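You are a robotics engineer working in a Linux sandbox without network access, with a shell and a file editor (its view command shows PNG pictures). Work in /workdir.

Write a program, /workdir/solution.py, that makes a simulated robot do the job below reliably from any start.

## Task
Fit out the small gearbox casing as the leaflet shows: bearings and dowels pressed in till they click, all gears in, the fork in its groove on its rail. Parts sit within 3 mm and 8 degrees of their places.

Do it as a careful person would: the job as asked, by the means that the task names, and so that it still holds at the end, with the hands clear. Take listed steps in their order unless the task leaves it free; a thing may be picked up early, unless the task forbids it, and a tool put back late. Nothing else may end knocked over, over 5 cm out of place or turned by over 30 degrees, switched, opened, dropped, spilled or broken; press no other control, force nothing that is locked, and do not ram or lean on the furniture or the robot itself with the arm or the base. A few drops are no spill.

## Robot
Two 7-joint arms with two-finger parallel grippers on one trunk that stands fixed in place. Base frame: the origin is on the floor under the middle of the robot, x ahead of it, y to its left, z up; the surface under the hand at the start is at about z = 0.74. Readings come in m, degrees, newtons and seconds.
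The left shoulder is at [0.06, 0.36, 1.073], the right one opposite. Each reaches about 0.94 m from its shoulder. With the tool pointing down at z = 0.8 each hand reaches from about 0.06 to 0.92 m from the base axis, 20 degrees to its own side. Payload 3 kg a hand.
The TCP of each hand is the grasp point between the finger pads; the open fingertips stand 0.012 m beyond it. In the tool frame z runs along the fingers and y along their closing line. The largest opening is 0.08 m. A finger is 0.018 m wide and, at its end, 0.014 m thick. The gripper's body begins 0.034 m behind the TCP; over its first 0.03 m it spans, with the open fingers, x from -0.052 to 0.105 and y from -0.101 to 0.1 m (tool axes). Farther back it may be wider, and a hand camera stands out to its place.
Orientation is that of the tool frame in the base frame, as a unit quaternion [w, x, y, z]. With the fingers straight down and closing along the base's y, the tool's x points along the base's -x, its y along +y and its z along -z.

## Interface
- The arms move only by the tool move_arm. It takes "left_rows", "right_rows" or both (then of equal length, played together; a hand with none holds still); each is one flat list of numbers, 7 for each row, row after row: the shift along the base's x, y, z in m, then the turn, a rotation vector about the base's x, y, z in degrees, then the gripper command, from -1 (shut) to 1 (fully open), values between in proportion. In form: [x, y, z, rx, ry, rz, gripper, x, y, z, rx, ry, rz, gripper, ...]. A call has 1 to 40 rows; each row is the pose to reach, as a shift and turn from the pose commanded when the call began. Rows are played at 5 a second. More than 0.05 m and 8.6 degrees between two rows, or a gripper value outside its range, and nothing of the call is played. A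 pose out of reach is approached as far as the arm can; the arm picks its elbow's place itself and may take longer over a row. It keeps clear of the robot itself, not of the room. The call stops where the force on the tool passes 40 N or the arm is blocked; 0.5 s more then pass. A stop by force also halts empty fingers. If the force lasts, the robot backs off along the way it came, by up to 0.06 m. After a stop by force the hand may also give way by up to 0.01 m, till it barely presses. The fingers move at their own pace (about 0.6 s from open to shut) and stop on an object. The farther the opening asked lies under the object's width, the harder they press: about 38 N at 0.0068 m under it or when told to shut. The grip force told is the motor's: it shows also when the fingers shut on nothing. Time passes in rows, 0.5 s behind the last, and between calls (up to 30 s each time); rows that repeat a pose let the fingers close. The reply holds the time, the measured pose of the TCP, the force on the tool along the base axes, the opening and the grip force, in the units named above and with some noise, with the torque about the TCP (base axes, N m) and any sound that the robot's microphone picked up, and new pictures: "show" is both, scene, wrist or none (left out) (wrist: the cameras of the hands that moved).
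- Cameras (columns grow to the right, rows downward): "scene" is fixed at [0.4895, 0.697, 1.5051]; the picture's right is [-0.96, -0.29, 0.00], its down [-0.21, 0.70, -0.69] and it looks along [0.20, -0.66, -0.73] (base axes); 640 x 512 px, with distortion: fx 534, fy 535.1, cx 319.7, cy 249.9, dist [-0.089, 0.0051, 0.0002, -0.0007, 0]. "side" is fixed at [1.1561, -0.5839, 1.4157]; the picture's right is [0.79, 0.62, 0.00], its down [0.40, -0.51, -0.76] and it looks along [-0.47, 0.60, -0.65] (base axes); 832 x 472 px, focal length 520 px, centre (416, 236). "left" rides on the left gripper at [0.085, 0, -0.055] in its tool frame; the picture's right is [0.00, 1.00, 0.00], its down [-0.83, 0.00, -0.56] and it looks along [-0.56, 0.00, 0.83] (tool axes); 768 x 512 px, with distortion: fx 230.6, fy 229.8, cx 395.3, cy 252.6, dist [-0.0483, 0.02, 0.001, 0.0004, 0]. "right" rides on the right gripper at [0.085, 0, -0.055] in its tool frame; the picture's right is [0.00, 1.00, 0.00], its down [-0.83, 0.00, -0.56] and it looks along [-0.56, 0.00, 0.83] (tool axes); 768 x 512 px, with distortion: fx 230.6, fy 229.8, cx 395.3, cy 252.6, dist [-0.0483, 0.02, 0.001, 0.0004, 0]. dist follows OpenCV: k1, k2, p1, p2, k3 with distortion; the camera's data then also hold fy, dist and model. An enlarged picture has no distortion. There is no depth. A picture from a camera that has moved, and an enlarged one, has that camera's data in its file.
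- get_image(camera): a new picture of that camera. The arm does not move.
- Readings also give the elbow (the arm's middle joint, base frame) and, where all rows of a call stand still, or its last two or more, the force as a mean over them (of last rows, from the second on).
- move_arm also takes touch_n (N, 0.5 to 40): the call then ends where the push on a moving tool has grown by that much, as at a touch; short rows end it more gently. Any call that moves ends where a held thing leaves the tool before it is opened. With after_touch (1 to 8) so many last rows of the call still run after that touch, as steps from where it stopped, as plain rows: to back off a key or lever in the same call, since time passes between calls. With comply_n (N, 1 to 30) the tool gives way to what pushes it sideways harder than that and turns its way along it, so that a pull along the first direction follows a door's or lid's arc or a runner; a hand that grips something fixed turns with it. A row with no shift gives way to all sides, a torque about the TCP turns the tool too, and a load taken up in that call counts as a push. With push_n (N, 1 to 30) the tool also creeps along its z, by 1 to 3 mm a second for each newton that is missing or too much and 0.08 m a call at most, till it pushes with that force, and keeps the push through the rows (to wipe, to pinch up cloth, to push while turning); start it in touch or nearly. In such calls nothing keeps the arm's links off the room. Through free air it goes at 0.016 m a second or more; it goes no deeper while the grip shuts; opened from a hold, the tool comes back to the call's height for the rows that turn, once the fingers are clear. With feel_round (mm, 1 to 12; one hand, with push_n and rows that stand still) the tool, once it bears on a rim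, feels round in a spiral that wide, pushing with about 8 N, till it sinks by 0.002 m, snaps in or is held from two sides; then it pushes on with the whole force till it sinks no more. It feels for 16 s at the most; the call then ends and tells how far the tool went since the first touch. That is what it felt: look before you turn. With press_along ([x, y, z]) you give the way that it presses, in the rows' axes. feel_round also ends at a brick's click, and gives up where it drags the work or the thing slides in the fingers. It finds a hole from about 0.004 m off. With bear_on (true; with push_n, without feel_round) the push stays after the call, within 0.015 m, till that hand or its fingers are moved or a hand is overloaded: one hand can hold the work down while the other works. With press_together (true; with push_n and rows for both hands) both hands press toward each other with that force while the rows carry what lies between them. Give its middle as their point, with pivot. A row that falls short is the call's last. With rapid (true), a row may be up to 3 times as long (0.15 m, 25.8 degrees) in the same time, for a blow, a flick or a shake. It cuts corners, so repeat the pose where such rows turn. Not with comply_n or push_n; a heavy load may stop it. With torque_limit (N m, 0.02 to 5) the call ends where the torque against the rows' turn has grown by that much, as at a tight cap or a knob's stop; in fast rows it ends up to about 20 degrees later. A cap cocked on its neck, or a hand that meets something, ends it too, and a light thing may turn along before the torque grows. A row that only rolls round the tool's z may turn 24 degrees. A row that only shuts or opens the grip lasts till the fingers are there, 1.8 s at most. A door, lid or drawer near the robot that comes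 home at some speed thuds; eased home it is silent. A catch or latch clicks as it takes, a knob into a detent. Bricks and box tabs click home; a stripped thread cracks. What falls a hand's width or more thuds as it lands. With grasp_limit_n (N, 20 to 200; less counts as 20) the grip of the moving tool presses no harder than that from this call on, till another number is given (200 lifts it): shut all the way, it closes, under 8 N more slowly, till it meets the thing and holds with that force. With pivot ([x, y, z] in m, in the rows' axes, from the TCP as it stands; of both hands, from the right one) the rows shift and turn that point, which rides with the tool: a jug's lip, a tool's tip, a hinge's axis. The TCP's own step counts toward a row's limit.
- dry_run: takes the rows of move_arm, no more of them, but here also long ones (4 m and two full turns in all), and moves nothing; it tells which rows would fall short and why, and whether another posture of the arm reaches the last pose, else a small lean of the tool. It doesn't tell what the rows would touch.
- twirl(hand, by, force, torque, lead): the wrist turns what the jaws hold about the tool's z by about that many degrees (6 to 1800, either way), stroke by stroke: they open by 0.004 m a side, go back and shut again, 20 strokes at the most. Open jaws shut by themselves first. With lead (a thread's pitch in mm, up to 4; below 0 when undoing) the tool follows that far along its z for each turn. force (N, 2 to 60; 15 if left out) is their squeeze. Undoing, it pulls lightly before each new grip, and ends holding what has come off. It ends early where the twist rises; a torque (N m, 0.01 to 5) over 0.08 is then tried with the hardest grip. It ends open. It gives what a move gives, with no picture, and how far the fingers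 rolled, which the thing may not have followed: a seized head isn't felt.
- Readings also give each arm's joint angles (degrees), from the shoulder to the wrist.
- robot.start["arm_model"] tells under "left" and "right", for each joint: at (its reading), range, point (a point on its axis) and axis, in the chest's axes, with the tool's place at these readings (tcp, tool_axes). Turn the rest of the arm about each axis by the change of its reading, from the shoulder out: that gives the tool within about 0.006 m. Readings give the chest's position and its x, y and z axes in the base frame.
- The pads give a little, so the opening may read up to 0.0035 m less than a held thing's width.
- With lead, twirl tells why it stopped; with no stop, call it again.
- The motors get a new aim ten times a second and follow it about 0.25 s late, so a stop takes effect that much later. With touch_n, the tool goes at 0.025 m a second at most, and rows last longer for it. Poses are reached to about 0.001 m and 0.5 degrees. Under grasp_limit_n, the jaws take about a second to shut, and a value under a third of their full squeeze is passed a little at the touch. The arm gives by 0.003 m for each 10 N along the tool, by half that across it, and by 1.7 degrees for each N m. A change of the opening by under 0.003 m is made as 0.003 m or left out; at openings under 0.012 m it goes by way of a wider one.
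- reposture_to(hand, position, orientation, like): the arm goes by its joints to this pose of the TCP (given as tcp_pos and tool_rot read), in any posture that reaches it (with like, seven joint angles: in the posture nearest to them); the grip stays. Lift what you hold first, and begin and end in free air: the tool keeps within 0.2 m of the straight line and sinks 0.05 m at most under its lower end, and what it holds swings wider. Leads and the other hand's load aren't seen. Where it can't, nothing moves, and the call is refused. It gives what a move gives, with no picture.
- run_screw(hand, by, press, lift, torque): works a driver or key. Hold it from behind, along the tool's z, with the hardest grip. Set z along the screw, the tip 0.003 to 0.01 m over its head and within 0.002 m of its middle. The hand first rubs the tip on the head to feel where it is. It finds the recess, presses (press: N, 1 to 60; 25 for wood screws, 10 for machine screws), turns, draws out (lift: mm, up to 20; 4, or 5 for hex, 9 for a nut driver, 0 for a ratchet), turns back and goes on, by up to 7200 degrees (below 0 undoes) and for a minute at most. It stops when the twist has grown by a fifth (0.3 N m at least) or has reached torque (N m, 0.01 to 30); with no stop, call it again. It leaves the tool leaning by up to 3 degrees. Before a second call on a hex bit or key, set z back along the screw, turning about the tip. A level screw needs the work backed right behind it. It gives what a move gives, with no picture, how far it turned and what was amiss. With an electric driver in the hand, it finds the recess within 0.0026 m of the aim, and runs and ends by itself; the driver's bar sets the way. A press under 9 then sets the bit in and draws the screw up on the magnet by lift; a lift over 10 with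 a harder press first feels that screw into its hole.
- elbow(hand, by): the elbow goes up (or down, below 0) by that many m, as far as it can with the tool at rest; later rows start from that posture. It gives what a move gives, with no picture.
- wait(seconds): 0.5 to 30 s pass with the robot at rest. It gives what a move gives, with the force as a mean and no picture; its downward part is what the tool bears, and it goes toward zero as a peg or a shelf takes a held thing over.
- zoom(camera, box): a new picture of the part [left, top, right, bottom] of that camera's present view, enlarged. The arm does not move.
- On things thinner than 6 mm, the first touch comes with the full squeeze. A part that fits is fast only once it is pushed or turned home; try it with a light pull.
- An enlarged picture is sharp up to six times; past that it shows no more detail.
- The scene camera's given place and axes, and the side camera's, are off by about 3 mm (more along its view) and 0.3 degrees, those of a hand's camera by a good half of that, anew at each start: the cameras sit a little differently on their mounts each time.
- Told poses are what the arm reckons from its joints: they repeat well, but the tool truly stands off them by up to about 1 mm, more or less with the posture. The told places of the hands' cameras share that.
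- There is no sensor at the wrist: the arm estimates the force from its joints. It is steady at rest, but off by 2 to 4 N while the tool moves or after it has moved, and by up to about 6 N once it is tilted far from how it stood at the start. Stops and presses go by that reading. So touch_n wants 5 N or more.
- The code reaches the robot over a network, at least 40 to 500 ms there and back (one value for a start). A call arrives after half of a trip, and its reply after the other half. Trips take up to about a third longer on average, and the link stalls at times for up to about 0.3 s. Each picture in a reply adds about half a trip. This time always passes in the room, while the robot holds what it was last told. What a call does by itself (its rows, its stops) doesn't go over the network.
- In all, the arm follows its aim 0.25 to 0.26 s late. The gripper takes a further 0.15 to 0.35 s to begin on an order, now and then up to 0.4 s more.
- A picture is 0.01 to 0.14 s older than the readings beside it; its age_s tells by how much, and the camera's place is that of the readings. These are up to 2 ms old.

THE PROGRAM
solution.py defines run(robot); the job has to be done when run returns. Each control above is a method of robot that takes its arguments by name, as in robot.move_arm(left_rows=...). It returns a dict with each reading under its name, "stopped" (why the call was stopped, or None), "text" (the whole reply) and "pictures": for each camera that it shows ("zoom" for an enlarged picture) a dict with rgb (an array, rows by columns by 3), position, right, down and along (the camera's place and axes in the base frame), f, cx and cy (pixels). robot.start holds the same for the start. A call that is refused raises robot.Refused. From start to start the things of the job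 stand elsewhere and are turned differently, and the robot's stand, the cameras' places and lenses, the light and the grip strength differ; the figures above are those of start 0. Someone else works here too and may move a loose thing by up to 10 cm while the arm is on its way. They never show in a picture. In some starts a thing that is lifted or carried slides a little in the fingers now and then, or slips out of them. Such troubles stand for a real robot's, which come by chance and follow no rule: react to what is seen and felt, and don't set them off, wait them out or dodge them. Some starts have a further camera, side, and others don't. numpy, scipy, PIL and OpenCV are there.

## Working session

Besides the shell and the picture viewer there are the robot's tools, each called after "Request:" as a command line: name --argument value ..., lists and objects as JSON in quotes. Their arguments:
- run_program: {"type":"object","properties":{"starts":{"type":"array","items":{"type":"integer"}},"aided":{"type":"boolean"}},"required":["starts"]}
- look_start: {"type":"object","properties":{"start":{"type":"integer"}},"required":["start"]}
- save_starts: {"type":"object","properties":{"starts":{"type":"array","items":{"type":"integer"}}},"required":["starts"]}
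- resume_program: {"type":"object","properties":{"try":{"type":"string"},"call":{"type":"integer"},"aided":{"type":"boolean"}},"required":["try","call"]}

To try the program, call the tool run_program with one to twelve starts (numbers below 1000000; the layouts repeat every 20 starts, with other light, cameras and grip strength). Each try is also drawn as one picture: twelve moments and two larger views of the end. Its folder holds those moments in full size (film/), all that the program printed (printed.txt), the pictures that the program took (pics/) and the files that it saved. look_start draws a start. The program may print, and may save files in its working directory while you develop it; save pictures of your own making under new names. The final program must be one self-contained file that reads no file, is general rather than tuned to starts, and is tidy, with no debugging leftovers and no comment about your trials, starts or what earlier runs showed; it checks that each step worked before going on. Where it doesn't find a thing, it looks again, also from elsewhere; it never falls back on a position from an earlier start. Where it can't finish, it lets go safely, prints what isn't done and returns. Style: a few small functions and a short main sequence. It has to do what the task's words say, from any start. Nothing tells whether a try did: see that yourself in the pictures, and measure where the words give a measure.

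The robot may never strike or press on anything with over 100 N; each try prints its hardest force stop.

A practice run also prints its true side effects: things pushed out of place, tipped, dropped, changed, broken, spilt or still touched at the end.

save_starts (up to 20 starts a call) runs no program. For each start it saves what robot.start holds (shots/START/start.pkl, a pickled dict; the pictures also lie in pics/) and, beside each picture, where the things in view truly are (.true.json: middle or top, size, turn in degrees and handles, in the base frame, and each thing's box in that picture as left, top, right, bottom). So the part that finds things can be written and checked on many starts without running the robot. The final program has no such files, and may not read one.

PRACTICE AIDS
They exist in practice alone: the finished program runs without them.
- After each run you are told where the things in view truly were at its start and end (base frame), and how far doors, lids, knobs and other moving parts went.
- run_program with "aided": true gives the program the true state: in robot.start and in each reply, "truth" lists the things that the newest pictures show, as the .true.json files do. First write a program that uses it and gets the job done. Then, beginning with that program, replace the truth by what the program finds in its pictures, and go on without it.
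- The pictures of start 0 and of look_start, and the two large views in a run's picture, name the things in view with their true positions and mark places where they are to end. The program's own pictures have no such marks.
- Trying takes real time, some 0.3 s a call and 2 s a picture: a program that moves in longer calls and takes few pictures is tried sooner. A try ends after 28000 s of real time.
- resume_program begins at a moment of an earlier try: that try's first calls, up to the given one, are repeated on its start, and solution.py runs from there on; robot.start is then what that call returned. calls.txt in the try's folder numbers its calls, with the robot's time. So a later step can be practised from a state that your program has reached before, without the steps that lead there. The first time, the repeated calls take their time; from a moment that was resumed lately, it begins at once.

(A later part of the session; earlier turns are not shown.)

View /workdir/leaflet_check.png

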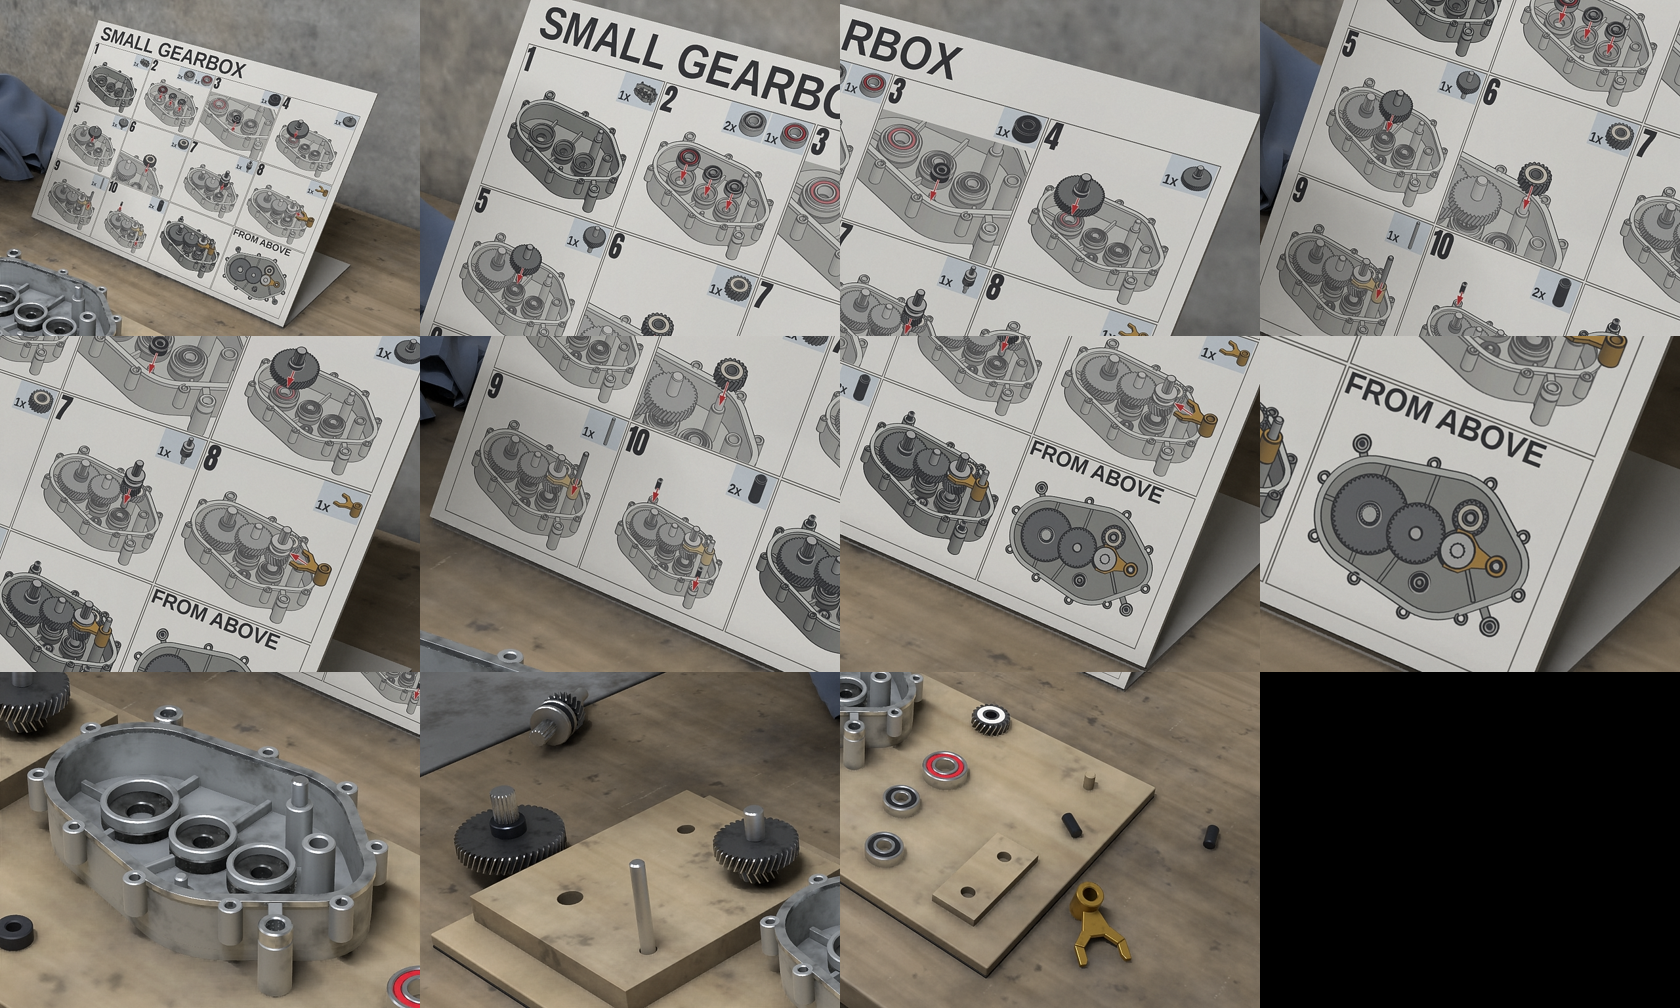

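Request:
run_program --starts '[1012,1013,1014,1015,1016,1017,1018,1019,1020,1021,1022,1023]' --aided false

```text
start 1012: the program ran to its end; ended at 643 s after 364 calls; force stops 0; side effects: none; picture: runs/049_start1012/film.png
truly, at the start (base frame, m): ring magnet middle [0.511, 0.148, 0.757], turned 43.0 degrees; final drive wheel middle [0.565, 0.42, 0.789], turned 93.0 degrees; two-gear layshaft middle [0.64, 0.275, 0.791], turned -90.0 degrees; reverse gear middle [0.694, -0.079, 0.758], turned -157.0 degrees; grooved drive shaft middle [0.471, 0.35, 0.802], turned 81.0 degrees; bronze selector fork middle [0.68, -0.154, 0.765], turned -90.0 degrees; selector rail middle [0.53, 0.265, 0.797], turned -90.0 degrees; red-sealed bearing middle [0.628, -0.08, 0.758], turned 15.0 degrees; small sealed bearing middle [0.5, -0.09, 0.757], turned -90.0 degrees; small sealed bearing middle [0.555, -0.09, 0.757], turned -90.0 degrees; locating dowel middle [0.662, -0.284, 0.745], turned 177.0 degrees; locating dowel middle [0.632, -0.184, 0.757], turned -43.0 degrees; small gearbox casing middle [0.623, 0.101, 0.785], turned -90.0 degrees; casing parts board middle [0.59, 0.1, 0.756], turned -90.0 degrees; gearbox leaflet middle [0.895, 0.015, 0.873], turned -98.0 degrees
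truly, at the end (base frame, m): ring magnet middle [0.582, 0.083, 0.773], turned 44.0 degrees; final drive wheel middle [0.625, 0.158, 0.797], turned 64.0 degrees; two-gear layshaft middle [0.625, 0.105, 0.799], turned -90.0 degrees; reverse gear middle [0.659, 0.059, 0.807], turned -22.0 degrees; grooved drive shaft middle [0.625, 0.059, 0.812], turned 80.0 degrees; bronze selector fork middle [0.625, 0.037, 0.826], turned -89.0 degrees; selector rail middle [0.625, 0.017, 0.817], turned -44.0 degrees; red-sealed bearing middle [0.625, 0.157, 0.774], turned -60.0 degrees; small sealed bearing middle [0.625, 0.105, 0.775], turned -150.0 degrees; small sealed bearing middle [0.625, 0.059, 0.775], turned -135.0 degrees; locating dowel middle [0.687, 0.191, 0.797], turned -124.0 degrees; locating dowel middle [0.569, 0.001, 0.797], turned 85.0 degrees
All parts are fitted.

start 1013: the program ran to its end; ended at 723 s after 382 calls; force stops 0; side effects: none; picture: runs/049_start1013/film.png
truly, at the start (base frame, m): ring magnet middle [0.552, -0.054, 0.757], turned -93.0 degrees; final drive wheel middle [0.585, 0.255, 0.789], turned -90.0 degrees; two-gear layshaft middle [0.539, 0.061, 0.789], turned 60.0 degrees; reverse gear middle [0.548, -0.122, 0.758], turned 143.0 degrees; grooved drive shaft middle [0.59, 0.344, 0.79], turned 136.0 degrees; bronze selector fork middle [0.721, -0.336, 0.754], turned -14.0 degrees; selector rail middle [0.58, 0.165, 0.797], turned -90.0 degrees; red-sealed bearing middle [0.734, -0.191, 0.758], turned -11.0 degrees; small sealed bearing middle [0.55, -0.19, 0.757], turned -90.0 degrees; small sealed bearing middle [0.605, -0.19, 0.757], turned -90.0 degrees; locating dowel middle [0.549, -0.316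, 0.757], turned -8.0 degrees; locating dowel middle [0.593, -0.348, 0.745], turned -27.0 degrees; casing parts board middle [0.64, 0.0, 0.756], turned -90.0 degrees; small gearbox casing middle [0.673, 0.001, 0.785], turned -90.0 degrees
truly, at the end (base frame, m): ring magnet middle [0.632, -0.017, 0.773], turned -63.0 degrees; final drive wheel middle [0.675, 0.057, 0.797], turned -90.0 degrees; two-gear layshaft middle [0.675, 0.005, 0.799], turned 54.0 degrees; reverse gear middle [0.709, -0.041, 0.807], turned -112.0 degrees; grooved drive shaft middle [0.675, -0.041, 0.812], turned 135.0 degrees; bronze selector fork middle [0.675, -0.062, 0.826], turned -89.0 degrees; selector rail middle [0.675, -0.082, 0.817], turned -135.0 degrees; red-sealed bearing middle [0.675, 0.057, 0.774], turned 62.0 degrees; small sealed bearing middle [0.675, -0.041, 0.775], turned -135.0 degrees; small sealed bearing middle [0.675, 0.005, 0.775], turned -15.0 degrees; locating dowel middle [0.737, 0.091, 0.797], turned 175.0 degrees; locating dowel middle [0.619, -0.099, 0.797], turned -163.0 degrees
middle bearing: the part slipped out on the way
middle bearing: the fingers met something on the way down
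middle bearing: the part slipped out on the way
All parts are fitted.

start 1014: the program ran to its end; ended at 711 s after 357 calls; force stops 0; side effects: none; picture: runs/049_start1014/film.png
truly, at the start (base frame, m): ring magnet middle [0.502, -0.011, 0.757], turned 127.0 degrees; final drive wheel middle [0.558, 0.306, 0.775], turned 27.0 degrees; two-gear layshaft middle [0.64, 0.125, 0.791], turned -90.0 degrees; reverse gear middle [0.696, -0.21, 0.758], turned 115.0 degrees; grooved drive shaft middle [0.721, 0.462, 0.757], turned 120.0 degrees; bronze selector fork middle [0.548, -0.407, 0.751], turned 50.0 degrees; selector rail middle [0.53, 0.115, 0.797], turned -90.0 degrees; red-sealed bearing middle [0.61, -0.22, 0.758], turned -90.0 degrees; small sealed bearing middle [0.5, -0.24, 0.757], turned -90.0 degrees; small sealed bearing middle [0.554, -0.215, 0.757], turned 105.0 degrees; locating dowel middle [0.702, -0.431, 0.745], turned -74.0 degrees; locating dowel middle [0.625, -0.341, 0.757], turned 145.0 degrees; casing parts board middle [0.59, -0.05, 0.756], turned -90.0 degrees; small gearbox casing middle [0.623, -0.049, 0.785], turned -90.0 degrees
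truly, at the end (base frame, m): ring magnet middle [0.582, -0.066, 0.773], turned 127.0 degrees; final drive wheel middle [0.625, 0.007, 0.797], turned 27.0 degrees; two-gear layshaft middle [0.625, -0.045, 0.799], turned -90.0 degrees; reverse gear middle [0.659, -0.091, 0.807], turned -148.0 degrees; grooved drive shaft middle [0.625, -0.091, 0.812], turned 133.0 degrees; bronze selector fork middle [0.625, -0.112, 0.826], turned -90.0 degrees; selector rail middle [0.625, -0.132, 0.817], turned -44.0 degrees; red-sealed bearing middle [0.625, 0.007, 0.774], turned -45.0 degrees; small sealed bearing middle [0.625, -0.045, 0.775], turned -30.0 degrees; small sealed bearing middle [0.625, -0.091, 0.775], turned 150.0 degrees; locating dowel middle [0.569, -0.149, 0.797], turned -159.0 degrees; locating dowel middle [0.687, 0.041, 0.797], turned 23.0 degrees
reverse gear: the part slipped out on the way
All parts are fitted.

start 1015: the program ran to its end; ended at 632 s after 381 calls; force stops 0; side effects: none; picture: runs/049_start1015/film.png
truly, at the start (base frame, m): ring magnet middle [0.531, -0.087, 0.757], turned -136.0 degrees; final drive wheel middle [0.529, 0.311, 0.772], turned -16.0 degrees; two-gear layshaft middle [0.69, 0.125, 0.791], turned -90.0 degrees; reverse gear middle [0.725, -0.22, 0.758], turned -90.0 degrees; grooved drive shaft middle [0.732, 0.491, 0.757], turned -34.0 degrees; bronze selector fork middle [0.711, -0.38, 0.758], turned 144.0 degrees; selector rail middle [0.58, 0.115, 0.797], turned -90.0 degrees; red-sealed bearing middle [0.66, -0.22, 0.758], turned -90.0 degrees; small sealed bearing middle [0.536, -0.172, 0.757], turned -54.0 degrees; small sealed bearing middle [0.533, 0.007, 0.757], turned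 67.0 degrees; locating dowel middle [0.558, -0.281, 0.757], turned -130.0 degrees; locating dowel middle [0.591, -0.369, 0.757], turned 50.0 degrees; casing parts board middle [0.64, -0.05, 0.756], turned -90.0 degrees; small gearbox casing middle [0.673, -0.049, 0.785], turned -90.0 degrees
truly, at the end (base frame, m): ring magnet middle [0.632, -0.066, 0.773], turned -117.0 degrees; final drive wheel middle [0.675, 0.008, 0.797], turned -30.0 degrees; two-gear layshaft middle [0.675, -0.045, 0.799], turned -90.0 degrees; reverse gear middle [0.709, -0.091, 0.807], turned -135.0 degrees; grooved drive shaft middle [0.675, -0.091, 0.812], turned -103.0 degrees; bronze selector fork middle [0.675, -0.113, 0.826], turned -90.0 degrees; selector rail middle [0.675, -0.133, 0.817], turned -45.0 degrees; red-sealed bearing middle [0.675, 0.007, 0.774], turned -45.0 degrees; small sealed bearing middle [0.675, -0.091, 0.775], turned -25.0 degrees; small sealed bearing middle [0.675, -0.045, 0.775], turned 7.0 degrees; locating dowel middle [0.619, -0.149, 0.797], turned -165.0 degrees; locating dowel middle [0.737, 0.041, 0.797], turned 73.0 degrees
ring magnet: the ring magnet is no longer where it was seen
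All parts are fitted.

start 1016: the program ran to its end; ended at 614 s after 349 calls; force stops 0; side effects: none; picture: runs/049_start1016/film.png
truly, at the start (base frame, m): ring magnet middle [0.507, 0.039, 0.757], turned -138.0 degrees; final drive wheel middle [0.535, 0.205, 0.789], turned -90.0 degrees; two-gear layshaft middle [0.697, 0.133, 0.791], turned 45.0 degrees; reverse gear middle [0.675, -0.22, 0.758], turned -90.0 degrees; grooved drive shaft middle [0.602, 0.31, 0.79], turned -72.0 degrees; bronze selector fork middle [0.572, -0.389, 0.754], turned -140.0 degrees; selector rail middle [0.53, 0.115, 0.797], turned -90.0 degrees; red-sealed bearing middle [0.492, -0.084, 0.758], turned -81.0 degrees; small sealed bearing middle [0.5, -0.24, 0.757], turned -90.0 degrees; small sealed bearing middle [0.583, -0.258, 0.757], turned -146.0 degrees; locating dowel middle [0.509, -0.275, 0.757], turned 167.0 degrees; locating dowel middle [0.59, -0.308, 0.757], turned -94.0 degrees; casing parts board middle [0.59, -0.05, 0.756], turned -90.0 degrees; small gearbox casing middle [0.623, -0.049, 0.785], turned -90.0 degrees
truly, at the end (base frame, m): ring magnet middle [0.582, -0.066, 0.773], turned -156.0 degrees; final drive wheel middle [0.624, 0.008, 0.797], turned -90.0 degrees; two-gear layshaft middle [0.625, -0.044, 0.799], turned 44.0 degrees; reverse gear middle [0.659, -0.09, 0.807], turned 15.0 degrees; grooved drive shaft middle [0.625, -0.091, 0.812], turned -73.0 degrees; bronze selector fork middle [0.624, -0.113, 0.826], turned -89.0 degrees; selector rail middle [0.625, -0.132, 0.817], turned -134.0 degrees; red-sealed bearing middle [0.624, 0.007, 0.774], turned 175.0 degrees; small sealed bearing middle [0.625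, -0.045, 0.775], turned -120.0 degrees; small sealed bearing middle [0.625, -0.091, 0.775], turned -116.0 degrees; locating dowel middle [0.686, 0.042, 0.797], turned 25.0 degrees; locating dowel middle [0.569, -0.149, 0.797], turned -113.0 degrees
All parts are fitted.

start 1017: the program ran to its end; ended at 554 s after 328 calls; force stops 0; side effects: none; picture: runs/049_start1017/film.png
truly, at the start (base frame, m): ring magnet middle [0.6, -0.075, 0.757], turned -90.0 degrees; final drive wheel middle [0.706, 0.361, 0.775], turned 121.0 degrees; two-gear layshaft middle [0.74, 0.175, 0.791], turned -90.0 degrees; reverse gear middle [0.779, -0.191, 0.758], turned -54.0 degrees; grooved drive shaft middle [0.75, 0.265, 0.804], turned -90.0 degrees; bronze selector fork middle [0.727, -0.334, 0.754], turned 176.0 degrees; selector rail middle [0.63, 0.165, 0.797], turned -90.0 degrees; red-sealed bearing middle [0.71, -0.17, 0.758], turned -90.0 degrees; small sealed bearing middle [0.602, -0.155, 0.757], turned 124.0 degrees; small sealed bearing middle [0.588, -0.004, 0.757], turned 105.0 degrees; locating dowel middle [0.8, -0.236, 0.757], turned -80.0 degrees; locating dowel middle [0.655, -0.27, 0.763], turned -90.0 degrees; casing parts board middle [0.69, 0.0, 0.756], turned -90.0 degrees; small gearbox casing middle [0.723, 0.001, 0.785], turned -90.0 degrees
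truly, at the end (base frame, m): ring magnet middle [0.682, -0.017, 0.773], turned -90.0 degrees; final drive wheel middle [0.725, 0.058, 0.797], turned 121.0 degrees; two-gear layshaft middle [0.725, 0.005, 0.799], turned -90.0 degrees; reverse gear middle [0.759, -0.04, 0.807], turned 65.0 degrees; grooved drive shaft middle [0.725, -0.04, 0.812], turned -89.0 degrees; bronze selector fork middle [0.725, -0.062, 0.826], turned -90.0 degrees; selector rail middle [0.725, -0.082, 0.817], turned -145.0 degrees; red-sealed bearing middle [0.725, 0.057, 0.774], turned -48.0 degrees; small sealed bearing middle [0.725, 0.005, 0.775], turned 154.0 degrees; small sealed bearing middle [0.725, -0.041, 0.775], turned 75.0 degrees; locating dowel middle [0.669, -0.099, 0.797], turned -170.0 degrees; locating dowel middle [0.787, 0.091, 0.797], turned -59.0 degrees
All parts are fitted.

start 1018: the program ran to its end; ended at 569 s after 346 calls; force stops 0; side effects: none; picture: runs/049_start1018/film.png
truly, at the start (base frame, m): ring magnet middle [0.54, -0.053, 0.757], turned 84.0 degrees; final drive wheel middle [0.707, 0.426, 0.772], turned -9.0 degrees; two-gear layshaft middle [0.69, 0.245, 0.791], turned -90.0 degrees; reverse gear middle [0.535, 0.105, 0.758], turned -155.0 degrees; grooved drive shaft middle [0.7, 0.335, 0.804], turned -90.0 degrees; bronze selector fork middle [0.635, -0.299, 0.751], turned 4.0 degrees; selector rail middle [0.58, 0.235, 0.797], turned -90.0 degrees; red-sealed bearing middle [0.706, -0.108, 0.758], turned -146.0 degrees; small sealed bearing middle [0.55, -0.12, 0.757], turned -90.0 degrees; small sealed bearing middle [0.605, -0.12, 0.757], turned -90.0 degrees; locating dowel middle [0.688, -0.161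, 0.757], turned 128.0 degrees; locating dowel middle [0.738, -0.278, 0.745], turned 95.0 degrees; casing parts board middle [0.64, 0.07, 0.756], turned -90.0 degrees; small gearbox casing middle [0.673, 0.071, 0.785], turned -90.0 degrees
truly, at the end (base frame, m): ring magnet middle [0.632, 0.053, 0.773], turned 83.0 degrees; final drive wheel middle [0.675, 0.128, 0.797], turned -11.0 degrees; two-gear layshaft middle [0.675, 0.076, 0.799], turned -90.0 degrees; reverse gear middle [0.709, 0.03, 0.807], turned 130.0 degrees; grooved drive shaft middle [0.675, 0.029, 0.812], turned -90.0 degrees; bronze selector fork middle [0.675, 0.008, 0.826], turned -90.0 degrees; selector rail middle [0.675, -0.012, 0.817], turned -60.0 degrees; red-sealed bearing middle [0.675, 0.127, 0.774], turned -26.0 degrees; small sealed bearing middle [0.675, 0.075, 0.775], turned -150.0 degrees; small sealed bearing middle [0.675, 0.029, 0.775], turned -75.0 degrees; locating dowel middle [0.619, -0.029, 0.797], turned -85.0 degrees; locating dowel middle [0.737, 0.161, 0.797], turned 38.0 degrees
All parts are fitted.

start 1019: the program ran to its end; ended at 692 s after 408 calls; force stops 0; side effects: none; picture: runs/049_start1019/film.png
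truly, at the start (base frame, m): ring magnet middle [0.412, -0.097, 0.757], turned 46.0 degrees; final drive wheel middle [0.379, 0.263, 0.787], turned 59.0 degrees; two-gear layshaft middle [0.54, 0.125, 0.791], turned -90.0 degrees; reverse gear middle [0.575, -0.22, 0.758], turned -90.0 degrees; grooved drive shaft middle [0.496, 0.285, 0.79], turned -58.0 degrees; bronze selector fork middle [0.456, -0.403, 0.751], turned 35.0 degrees; selector rail middle [0.43, 0.115, 0.797], turned -90.0 degrees; red-sealed bearing middle [0.507, -0.235, 0.758], turned -19.0 degrees; small sealed bearing middle [0.393, -0.192, 0.757], turned -17.0 degrees; small sealed bearing middle [0.443, -0.248, 0.757], turned 52.0 degrees; locating dowel middle [0.602, -0.309, 0.757], turned 63.0 degrees; locating dowel middle [0.51, -0.33, 0.757], turned -111.0 degrees; casing parts board middle [0.49, -0.05, 0.756], turned -90.0 degrees; small gearbox casing middle [0.523, -0.049, 0.785], turned -90.0 degrees; gearbox leaflet middle [0.828, -0.108, 0.873], turned -100.0 degrees
truly, at the end (base frame, m): ring magnet middle [0.482, -0.067, 0.773], turned 46.0 degrees; final drive wheel middle [0.525, 0.007, 0.797], turned 59.0 degrees; two-gear layshaft middle [0.525, -0.045, 0.799], turned -90.0 degrees; reverse gear middle [0.559, -0.091, 0.807], turned 15.0 degrees; grooved drive shaft middle [0.525, -0.091, 0.812], turned -57.0 degrees; bronze selector fork middle [0.526, -0.113, 0.826], turned -90.0 degrees; selector rail middle [0.525, -0.133, 0.817], turned -45.0 degrees; red-sealed bearing middle [0.525, 0.007, 0.774], turned 41.0 degrees; small sealed bearing middle [0.525, -0.045, 0.775], turned 43.0 degrees; small sealed bearing middle [0.525, -0.091, 0.775], turned 97.0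 degrees; locating dowel middle [0.469, -0.149, 0.797], turned -12.0 degrees; locating dowel middle [0.587, 0.041, 0.797], turned -142.0 degrees
near dowel: the hand did not get where it was to go
All parts are fitted.

start 1020: the program ran to its end; ended at 598 s after 350 calls; force stops 0; side effects: none; picture: runs/049_start1020/film.png
truly, at the start (base frame, m): ring magnet middle [0.613, -0.002, 0.757], turned -132.0 degrees; final drive wheel middle [0.685, 0.373, 0.772], turned 78.0 degrees; two-gear layshaft middle [0.74, 0.175, 0.791], turned -90.0 degrees; reverse gear middle [0.775, -0.17, 0.758], turned -90.0 degrees; grooved drive shaft middle [0.75, 0.265, 0.804], turned -90.0 degrees; bronze selector fork middle [0.717, -0.356, 0.751], turned 147.0 degrees; selector rail middle [0.63, 0.165, 0.797], turned -90.0 degrees; red-sealed bearing middle [0.599, -0.138, 0.758], turned -170.0 degrees; small sealed bearing middle [0.597, -0.081, 0.757], turned 162.0 degrees; small sealed bearing middle [0.655, -0.19, 0.757], turned -90.0 degrees; locating dowel middle [0.777, -0.377, 0.745], turned -57.0 degrees; locating dowel middle [0.63, -0.348, 0.745], turned -17.0 degrees; small gearbox casing middle [0.723, 0.001, 0.785], turned -90.0 degrees; casing parts board middle [0.69, 0.0, 0.756], turned -90.0 degrees
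truly, at the end (base frame, m): ring magnet middle [0.683, -0.017, 0.773], turned -132.0 degrees; final drive wheel middle [0.726, 0.057, 0.797], turned 63.0 degrees; two-gear layshaft middle [0.725, 0.005, 0.799], turned -90.0 degrees; reverse gear middle [0.759, -0.041, 0.807], turned 15.0 degrees; grooved drive shaft middle [0.725, -0.041, 0.812], turned -90.0 degrees; bronze selector fork middle [0.725, -0.063, 0.826], turned -90.0 degrees; selector rail middle [0.725, -0.083, 0.817], turned -45.0 degrees; red-sealed bearing middle [0.725, 0.057, 0.774], turned 130.0 degrees; small sealed bearing middle [0.725, 0.005, 0.775], turned -138.0 degrees; small sealed bearing middle [0.725, -0.041, 0.775], turned -132.0 degrees; locating dowel middle [0.787, 0.091, 0.797], turned -167.0 degrees; locating dowel middle [0.669, -0.099, 0.797], turned -160.0 degrees
third bearing: the small bearing is no longer where it was seen
All parts are fitted.

start 1021: the program ran to its end; ended at 647 s after 363 calls; force stops 0; side effects: none; picture: runs/049_start1021/film.png
truly, at the start (base frame, m): ring magnet middle [0.442, -0.107, 0.757], turned 155.0 degrees; final drive wheel middle [0.518, 0.425, 0.772], turned 104.0 degrees; two-gear layshaft middle [0.433, 0.143, 0.789], turned -58.0 degrees; reverse gear middle [0.645, -0.129, 0.758], turned 71.0 degrees; grooved drive shaft middle [0.613, 0.389, 0.79], turned -135.0 degrees; bronze selector fork middle [0.576, -0.194, 0.763], turned -115.0 degrees; selector rail middle [0.48, 0.215, 0.797], turned -90.0 degrees; red-sealed bearing middle [0.56, -0.12, 0.758], turned -90.0 degrees; small sealed bearing middle [0.457, 0.053, 0.757], turned 140.0 degrees; small sealed bearing middle [0.455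, -0.156, 0.757], turned 74.0 degrees; locating dowel middle [0.524, -0.188, 0.757], turned 60.0 degrees; locating dowel middle [0.601, -0.29, 0.745], turned 61.0 degrees; casing parts board middle [0.54, 0.05, 0.756], turned -90.0 degrees; small gearbox casing middle [0.573, 0.051, 0.785], turned -90.0 degrees; gearbox leaflet middle [0.877, -0.015, 0.873], turned -84.0 degrees; blue work shorts middle [0.961, 0.424, 0.773], its own corners (two of the hem, then the upper outer ends) [[0.909, 0.433, 0.741], [0.914, 0.316, 0.741], [1.022, 0.302, 0.743], [1.049, 0.451, 0.743]], the middle of its top edge [0.977, 0.346, 0.741], 18% lying open
truly, at the end (base frame, m): ring magnet middle [0.532, 0.033, 0.773], turned 156.0 degrees; final drive wheel middle [0.575, 0.107, 0.797], turned 105.0 degrees; two-gear layshaft middle [0.575, 0.055, 0.799], turned -58.0 degrees; reverse gear middle [0.609, 0.008, 0.807], turned 179.0 degrees; grooved drive shaft middle [0.575, 0.009, 0.812], turned -135.0 degrees; bronze selector fork middle [0.575, -0.013, 0.826], turned -89.0 degrees; selector rail middle [0.575, -0.033, 0.817], turned -135.0 degrees; red-sealed bearing middle [0.575, 0.107, 0.774], turned 30.0 degrees; small sealed bearing middle [0.575, 0.055, 0.775], turned 109.0 degrees; small sealed bearing middle [0.575, 0.009, 0.775], turned 74.0 degrees; locating dowel middle [0.519, -0.049, 0.797], turned 82.0 degrees; locating dowel middle [0.637, 0.141, 0.797], turned 173.0 degrees
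reverse gear: the part slipped out on the way
All parts are fitted.

start 1022: the program ran to its end; ended at 582 s after 359 calls; force stops 0; side effects: none; picture: runs/049_start1022/film.png
truly, at the start (base frame, m): ring magnet middle [0.6, -0.232, 0.757], turned 139.0 degrees; final drive wheel middle [0.565, 0.303, 0.775], turned -90.0 degrees; two-gear layshaft middle [0.699, 0.131, 0.789], turned 120.0 degrees; reverse gear middle [0.651, -0.228, 0.758], turned -153.0 degrees; grooved drive shaft middle [0.663, 0.284, 0.79], turned 118.0 degrees; bronze selector fork middle [0.626, -0.387, 0.754], turned -92.0 degrees; selector rail middle [0.53, 0.115, 0.797], turned -90.0 degrees; red-sealed bearing middle [0.501, -0.05, 0.758], turned -1.0 degrees; small sealed bearing middle [0.489, -0.26, 0.757], turned -176.0 degrees; small sealed bearing middle [0.481, 0.063, 0.757], turned -51.0 degrees; locating dowel middle [0.537, -0.42, 0.745], turned -107.0 degrees; locating dowel middle [0.673, -0.337, 0.757], turned 20.0 degrees; small gearbox casing middle [0.623, -0.049, 0.785], turned -90.0 degrees; casing parts board middle [0.59, -0.05, 0.756], turned -90.0 degrees
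truly, at the end (base frame, m): ring magnet middle [0.582, -0.067, 0.773], turned 124.0 degrees; final drive wheel middle [0.625, 0.007, 0.797], turned -106.0 degrees; two-gear layshaft middle [0.625, -0.045, 0.799], turned 120.0 degrees; reverse gear middle [0.659, -0.091, 0.807], turned -31.0 degrees; grooved drive shaft middle [0.625, -0.091, 0.812], turned 118.0 degrees; bronze selector fork middle [0.625, -0.112, 0.826], turned -90.0 degrees; selector rail middle [0.625, -0.132, 0.817], turned -45.0 degrees; red-sealed bearing middle [0.625, 0.007, 0.774], turned -106.0 degrees; small sealed bearing middle [0.625, -0.091, 0.775], turned -176.0 degrees; small sealed bearing middle [0.625, -0.045, 0.775], turned -21.0 degrees; locating dowel middle [0.569, -0.149, 0.797], turned -170.0 degrees; locating dowel middle [0.687, 0.041, 0.797], turned 67.0 degrees
final drive wheel: the final drive wheel is no longer where it was seen
All parts are fitted.

start 1023: the program ran to its end; ended at 576 s after 351 calls; force stops 0; side effects: none; picture: runs/049_start1023/film.png
truly, at the start (base frame, m): ring magnet middle [0.566, 0.124, 0.757], turned -66.0 degrees; final drive wheel middle [0.585, 0.305, 0.789], turned -90.0 degrees; two-gear layshaft middle [0.69, 0.225, 0.791], turned -90.0 degrees; reverse gear middle [0.722, -0.138, 0.758], turned 2.0 degrees; grooved drive shaft middle [0.645, 0.404, 0.79], turned 117.0 degrees; bronze selector fork middle [0.741, -0.243, 0.762], turned 170.0 degrees; selector rail middle [0.58, 0.215, 0.797], turned -90.0 degrees; red-sealed bearing middle [0.552, 0.023, 0.758], turned 176.0 degrees; small sealed bearing middle [0.549, -0.08, 0.757], turned -138.0 degrees; small sealed bearing middle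 [0.657, -0.119, 0.757], turned -52.0 degrees; locating dowel middle [0.627, -0.354, 0.745], turned 128.0 degrees; locating dowel middle [0.568, -0.298, 0.745], turned -69.0 degrees; casing parts board middle [0.64, 0.05, 0.756], turned -90.0 degrees; small gearbox casing middle [0.673, 0.051, 0.785], turned -90.0 degrees; gearbox leaflet middle [0.9, -0.02, 0.873], turned -90.0 degrees
truly, at the end (base frame, m): ring magnet middle [0.632, 0.033, 0.773], turned -81.0 degrees; final drive wheel middle [0.675, 0.107, 0.797], turned -90.0 degrees; two-gear layshaft middle [0.675, 0.055, 0.799], turned -91.0 degrees; reverse gear middle [0.709, 0.009, 0.807], turned 107.0 degrees; grooved drive shaft middle [0.675, 0.009, 0.812], turned 117.0 degrees; bronze selector fork middle [0.675, -0.013, 0.826], turned -89.0 degrees; selector rail middle [0.675, -0.033, 0.817], turned -45.0 degrees; red-sealed bearing middle [0.675, 0.107, 0.774], turned 71.0 degrees; small sealed bearing middle [0.675, 0.055, 0.775], turned 162.0 degrees; small sealed bearing middle [0.675, 0.009, 0.775], turned -37.0 degrees; locating dowel middle [0.737, 0.141, 0.797], turned -89.0 degrees; locating dowel middle [0.619, -0.049, 0.797], turned -168.0 degrees
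All parts are fitted.
```

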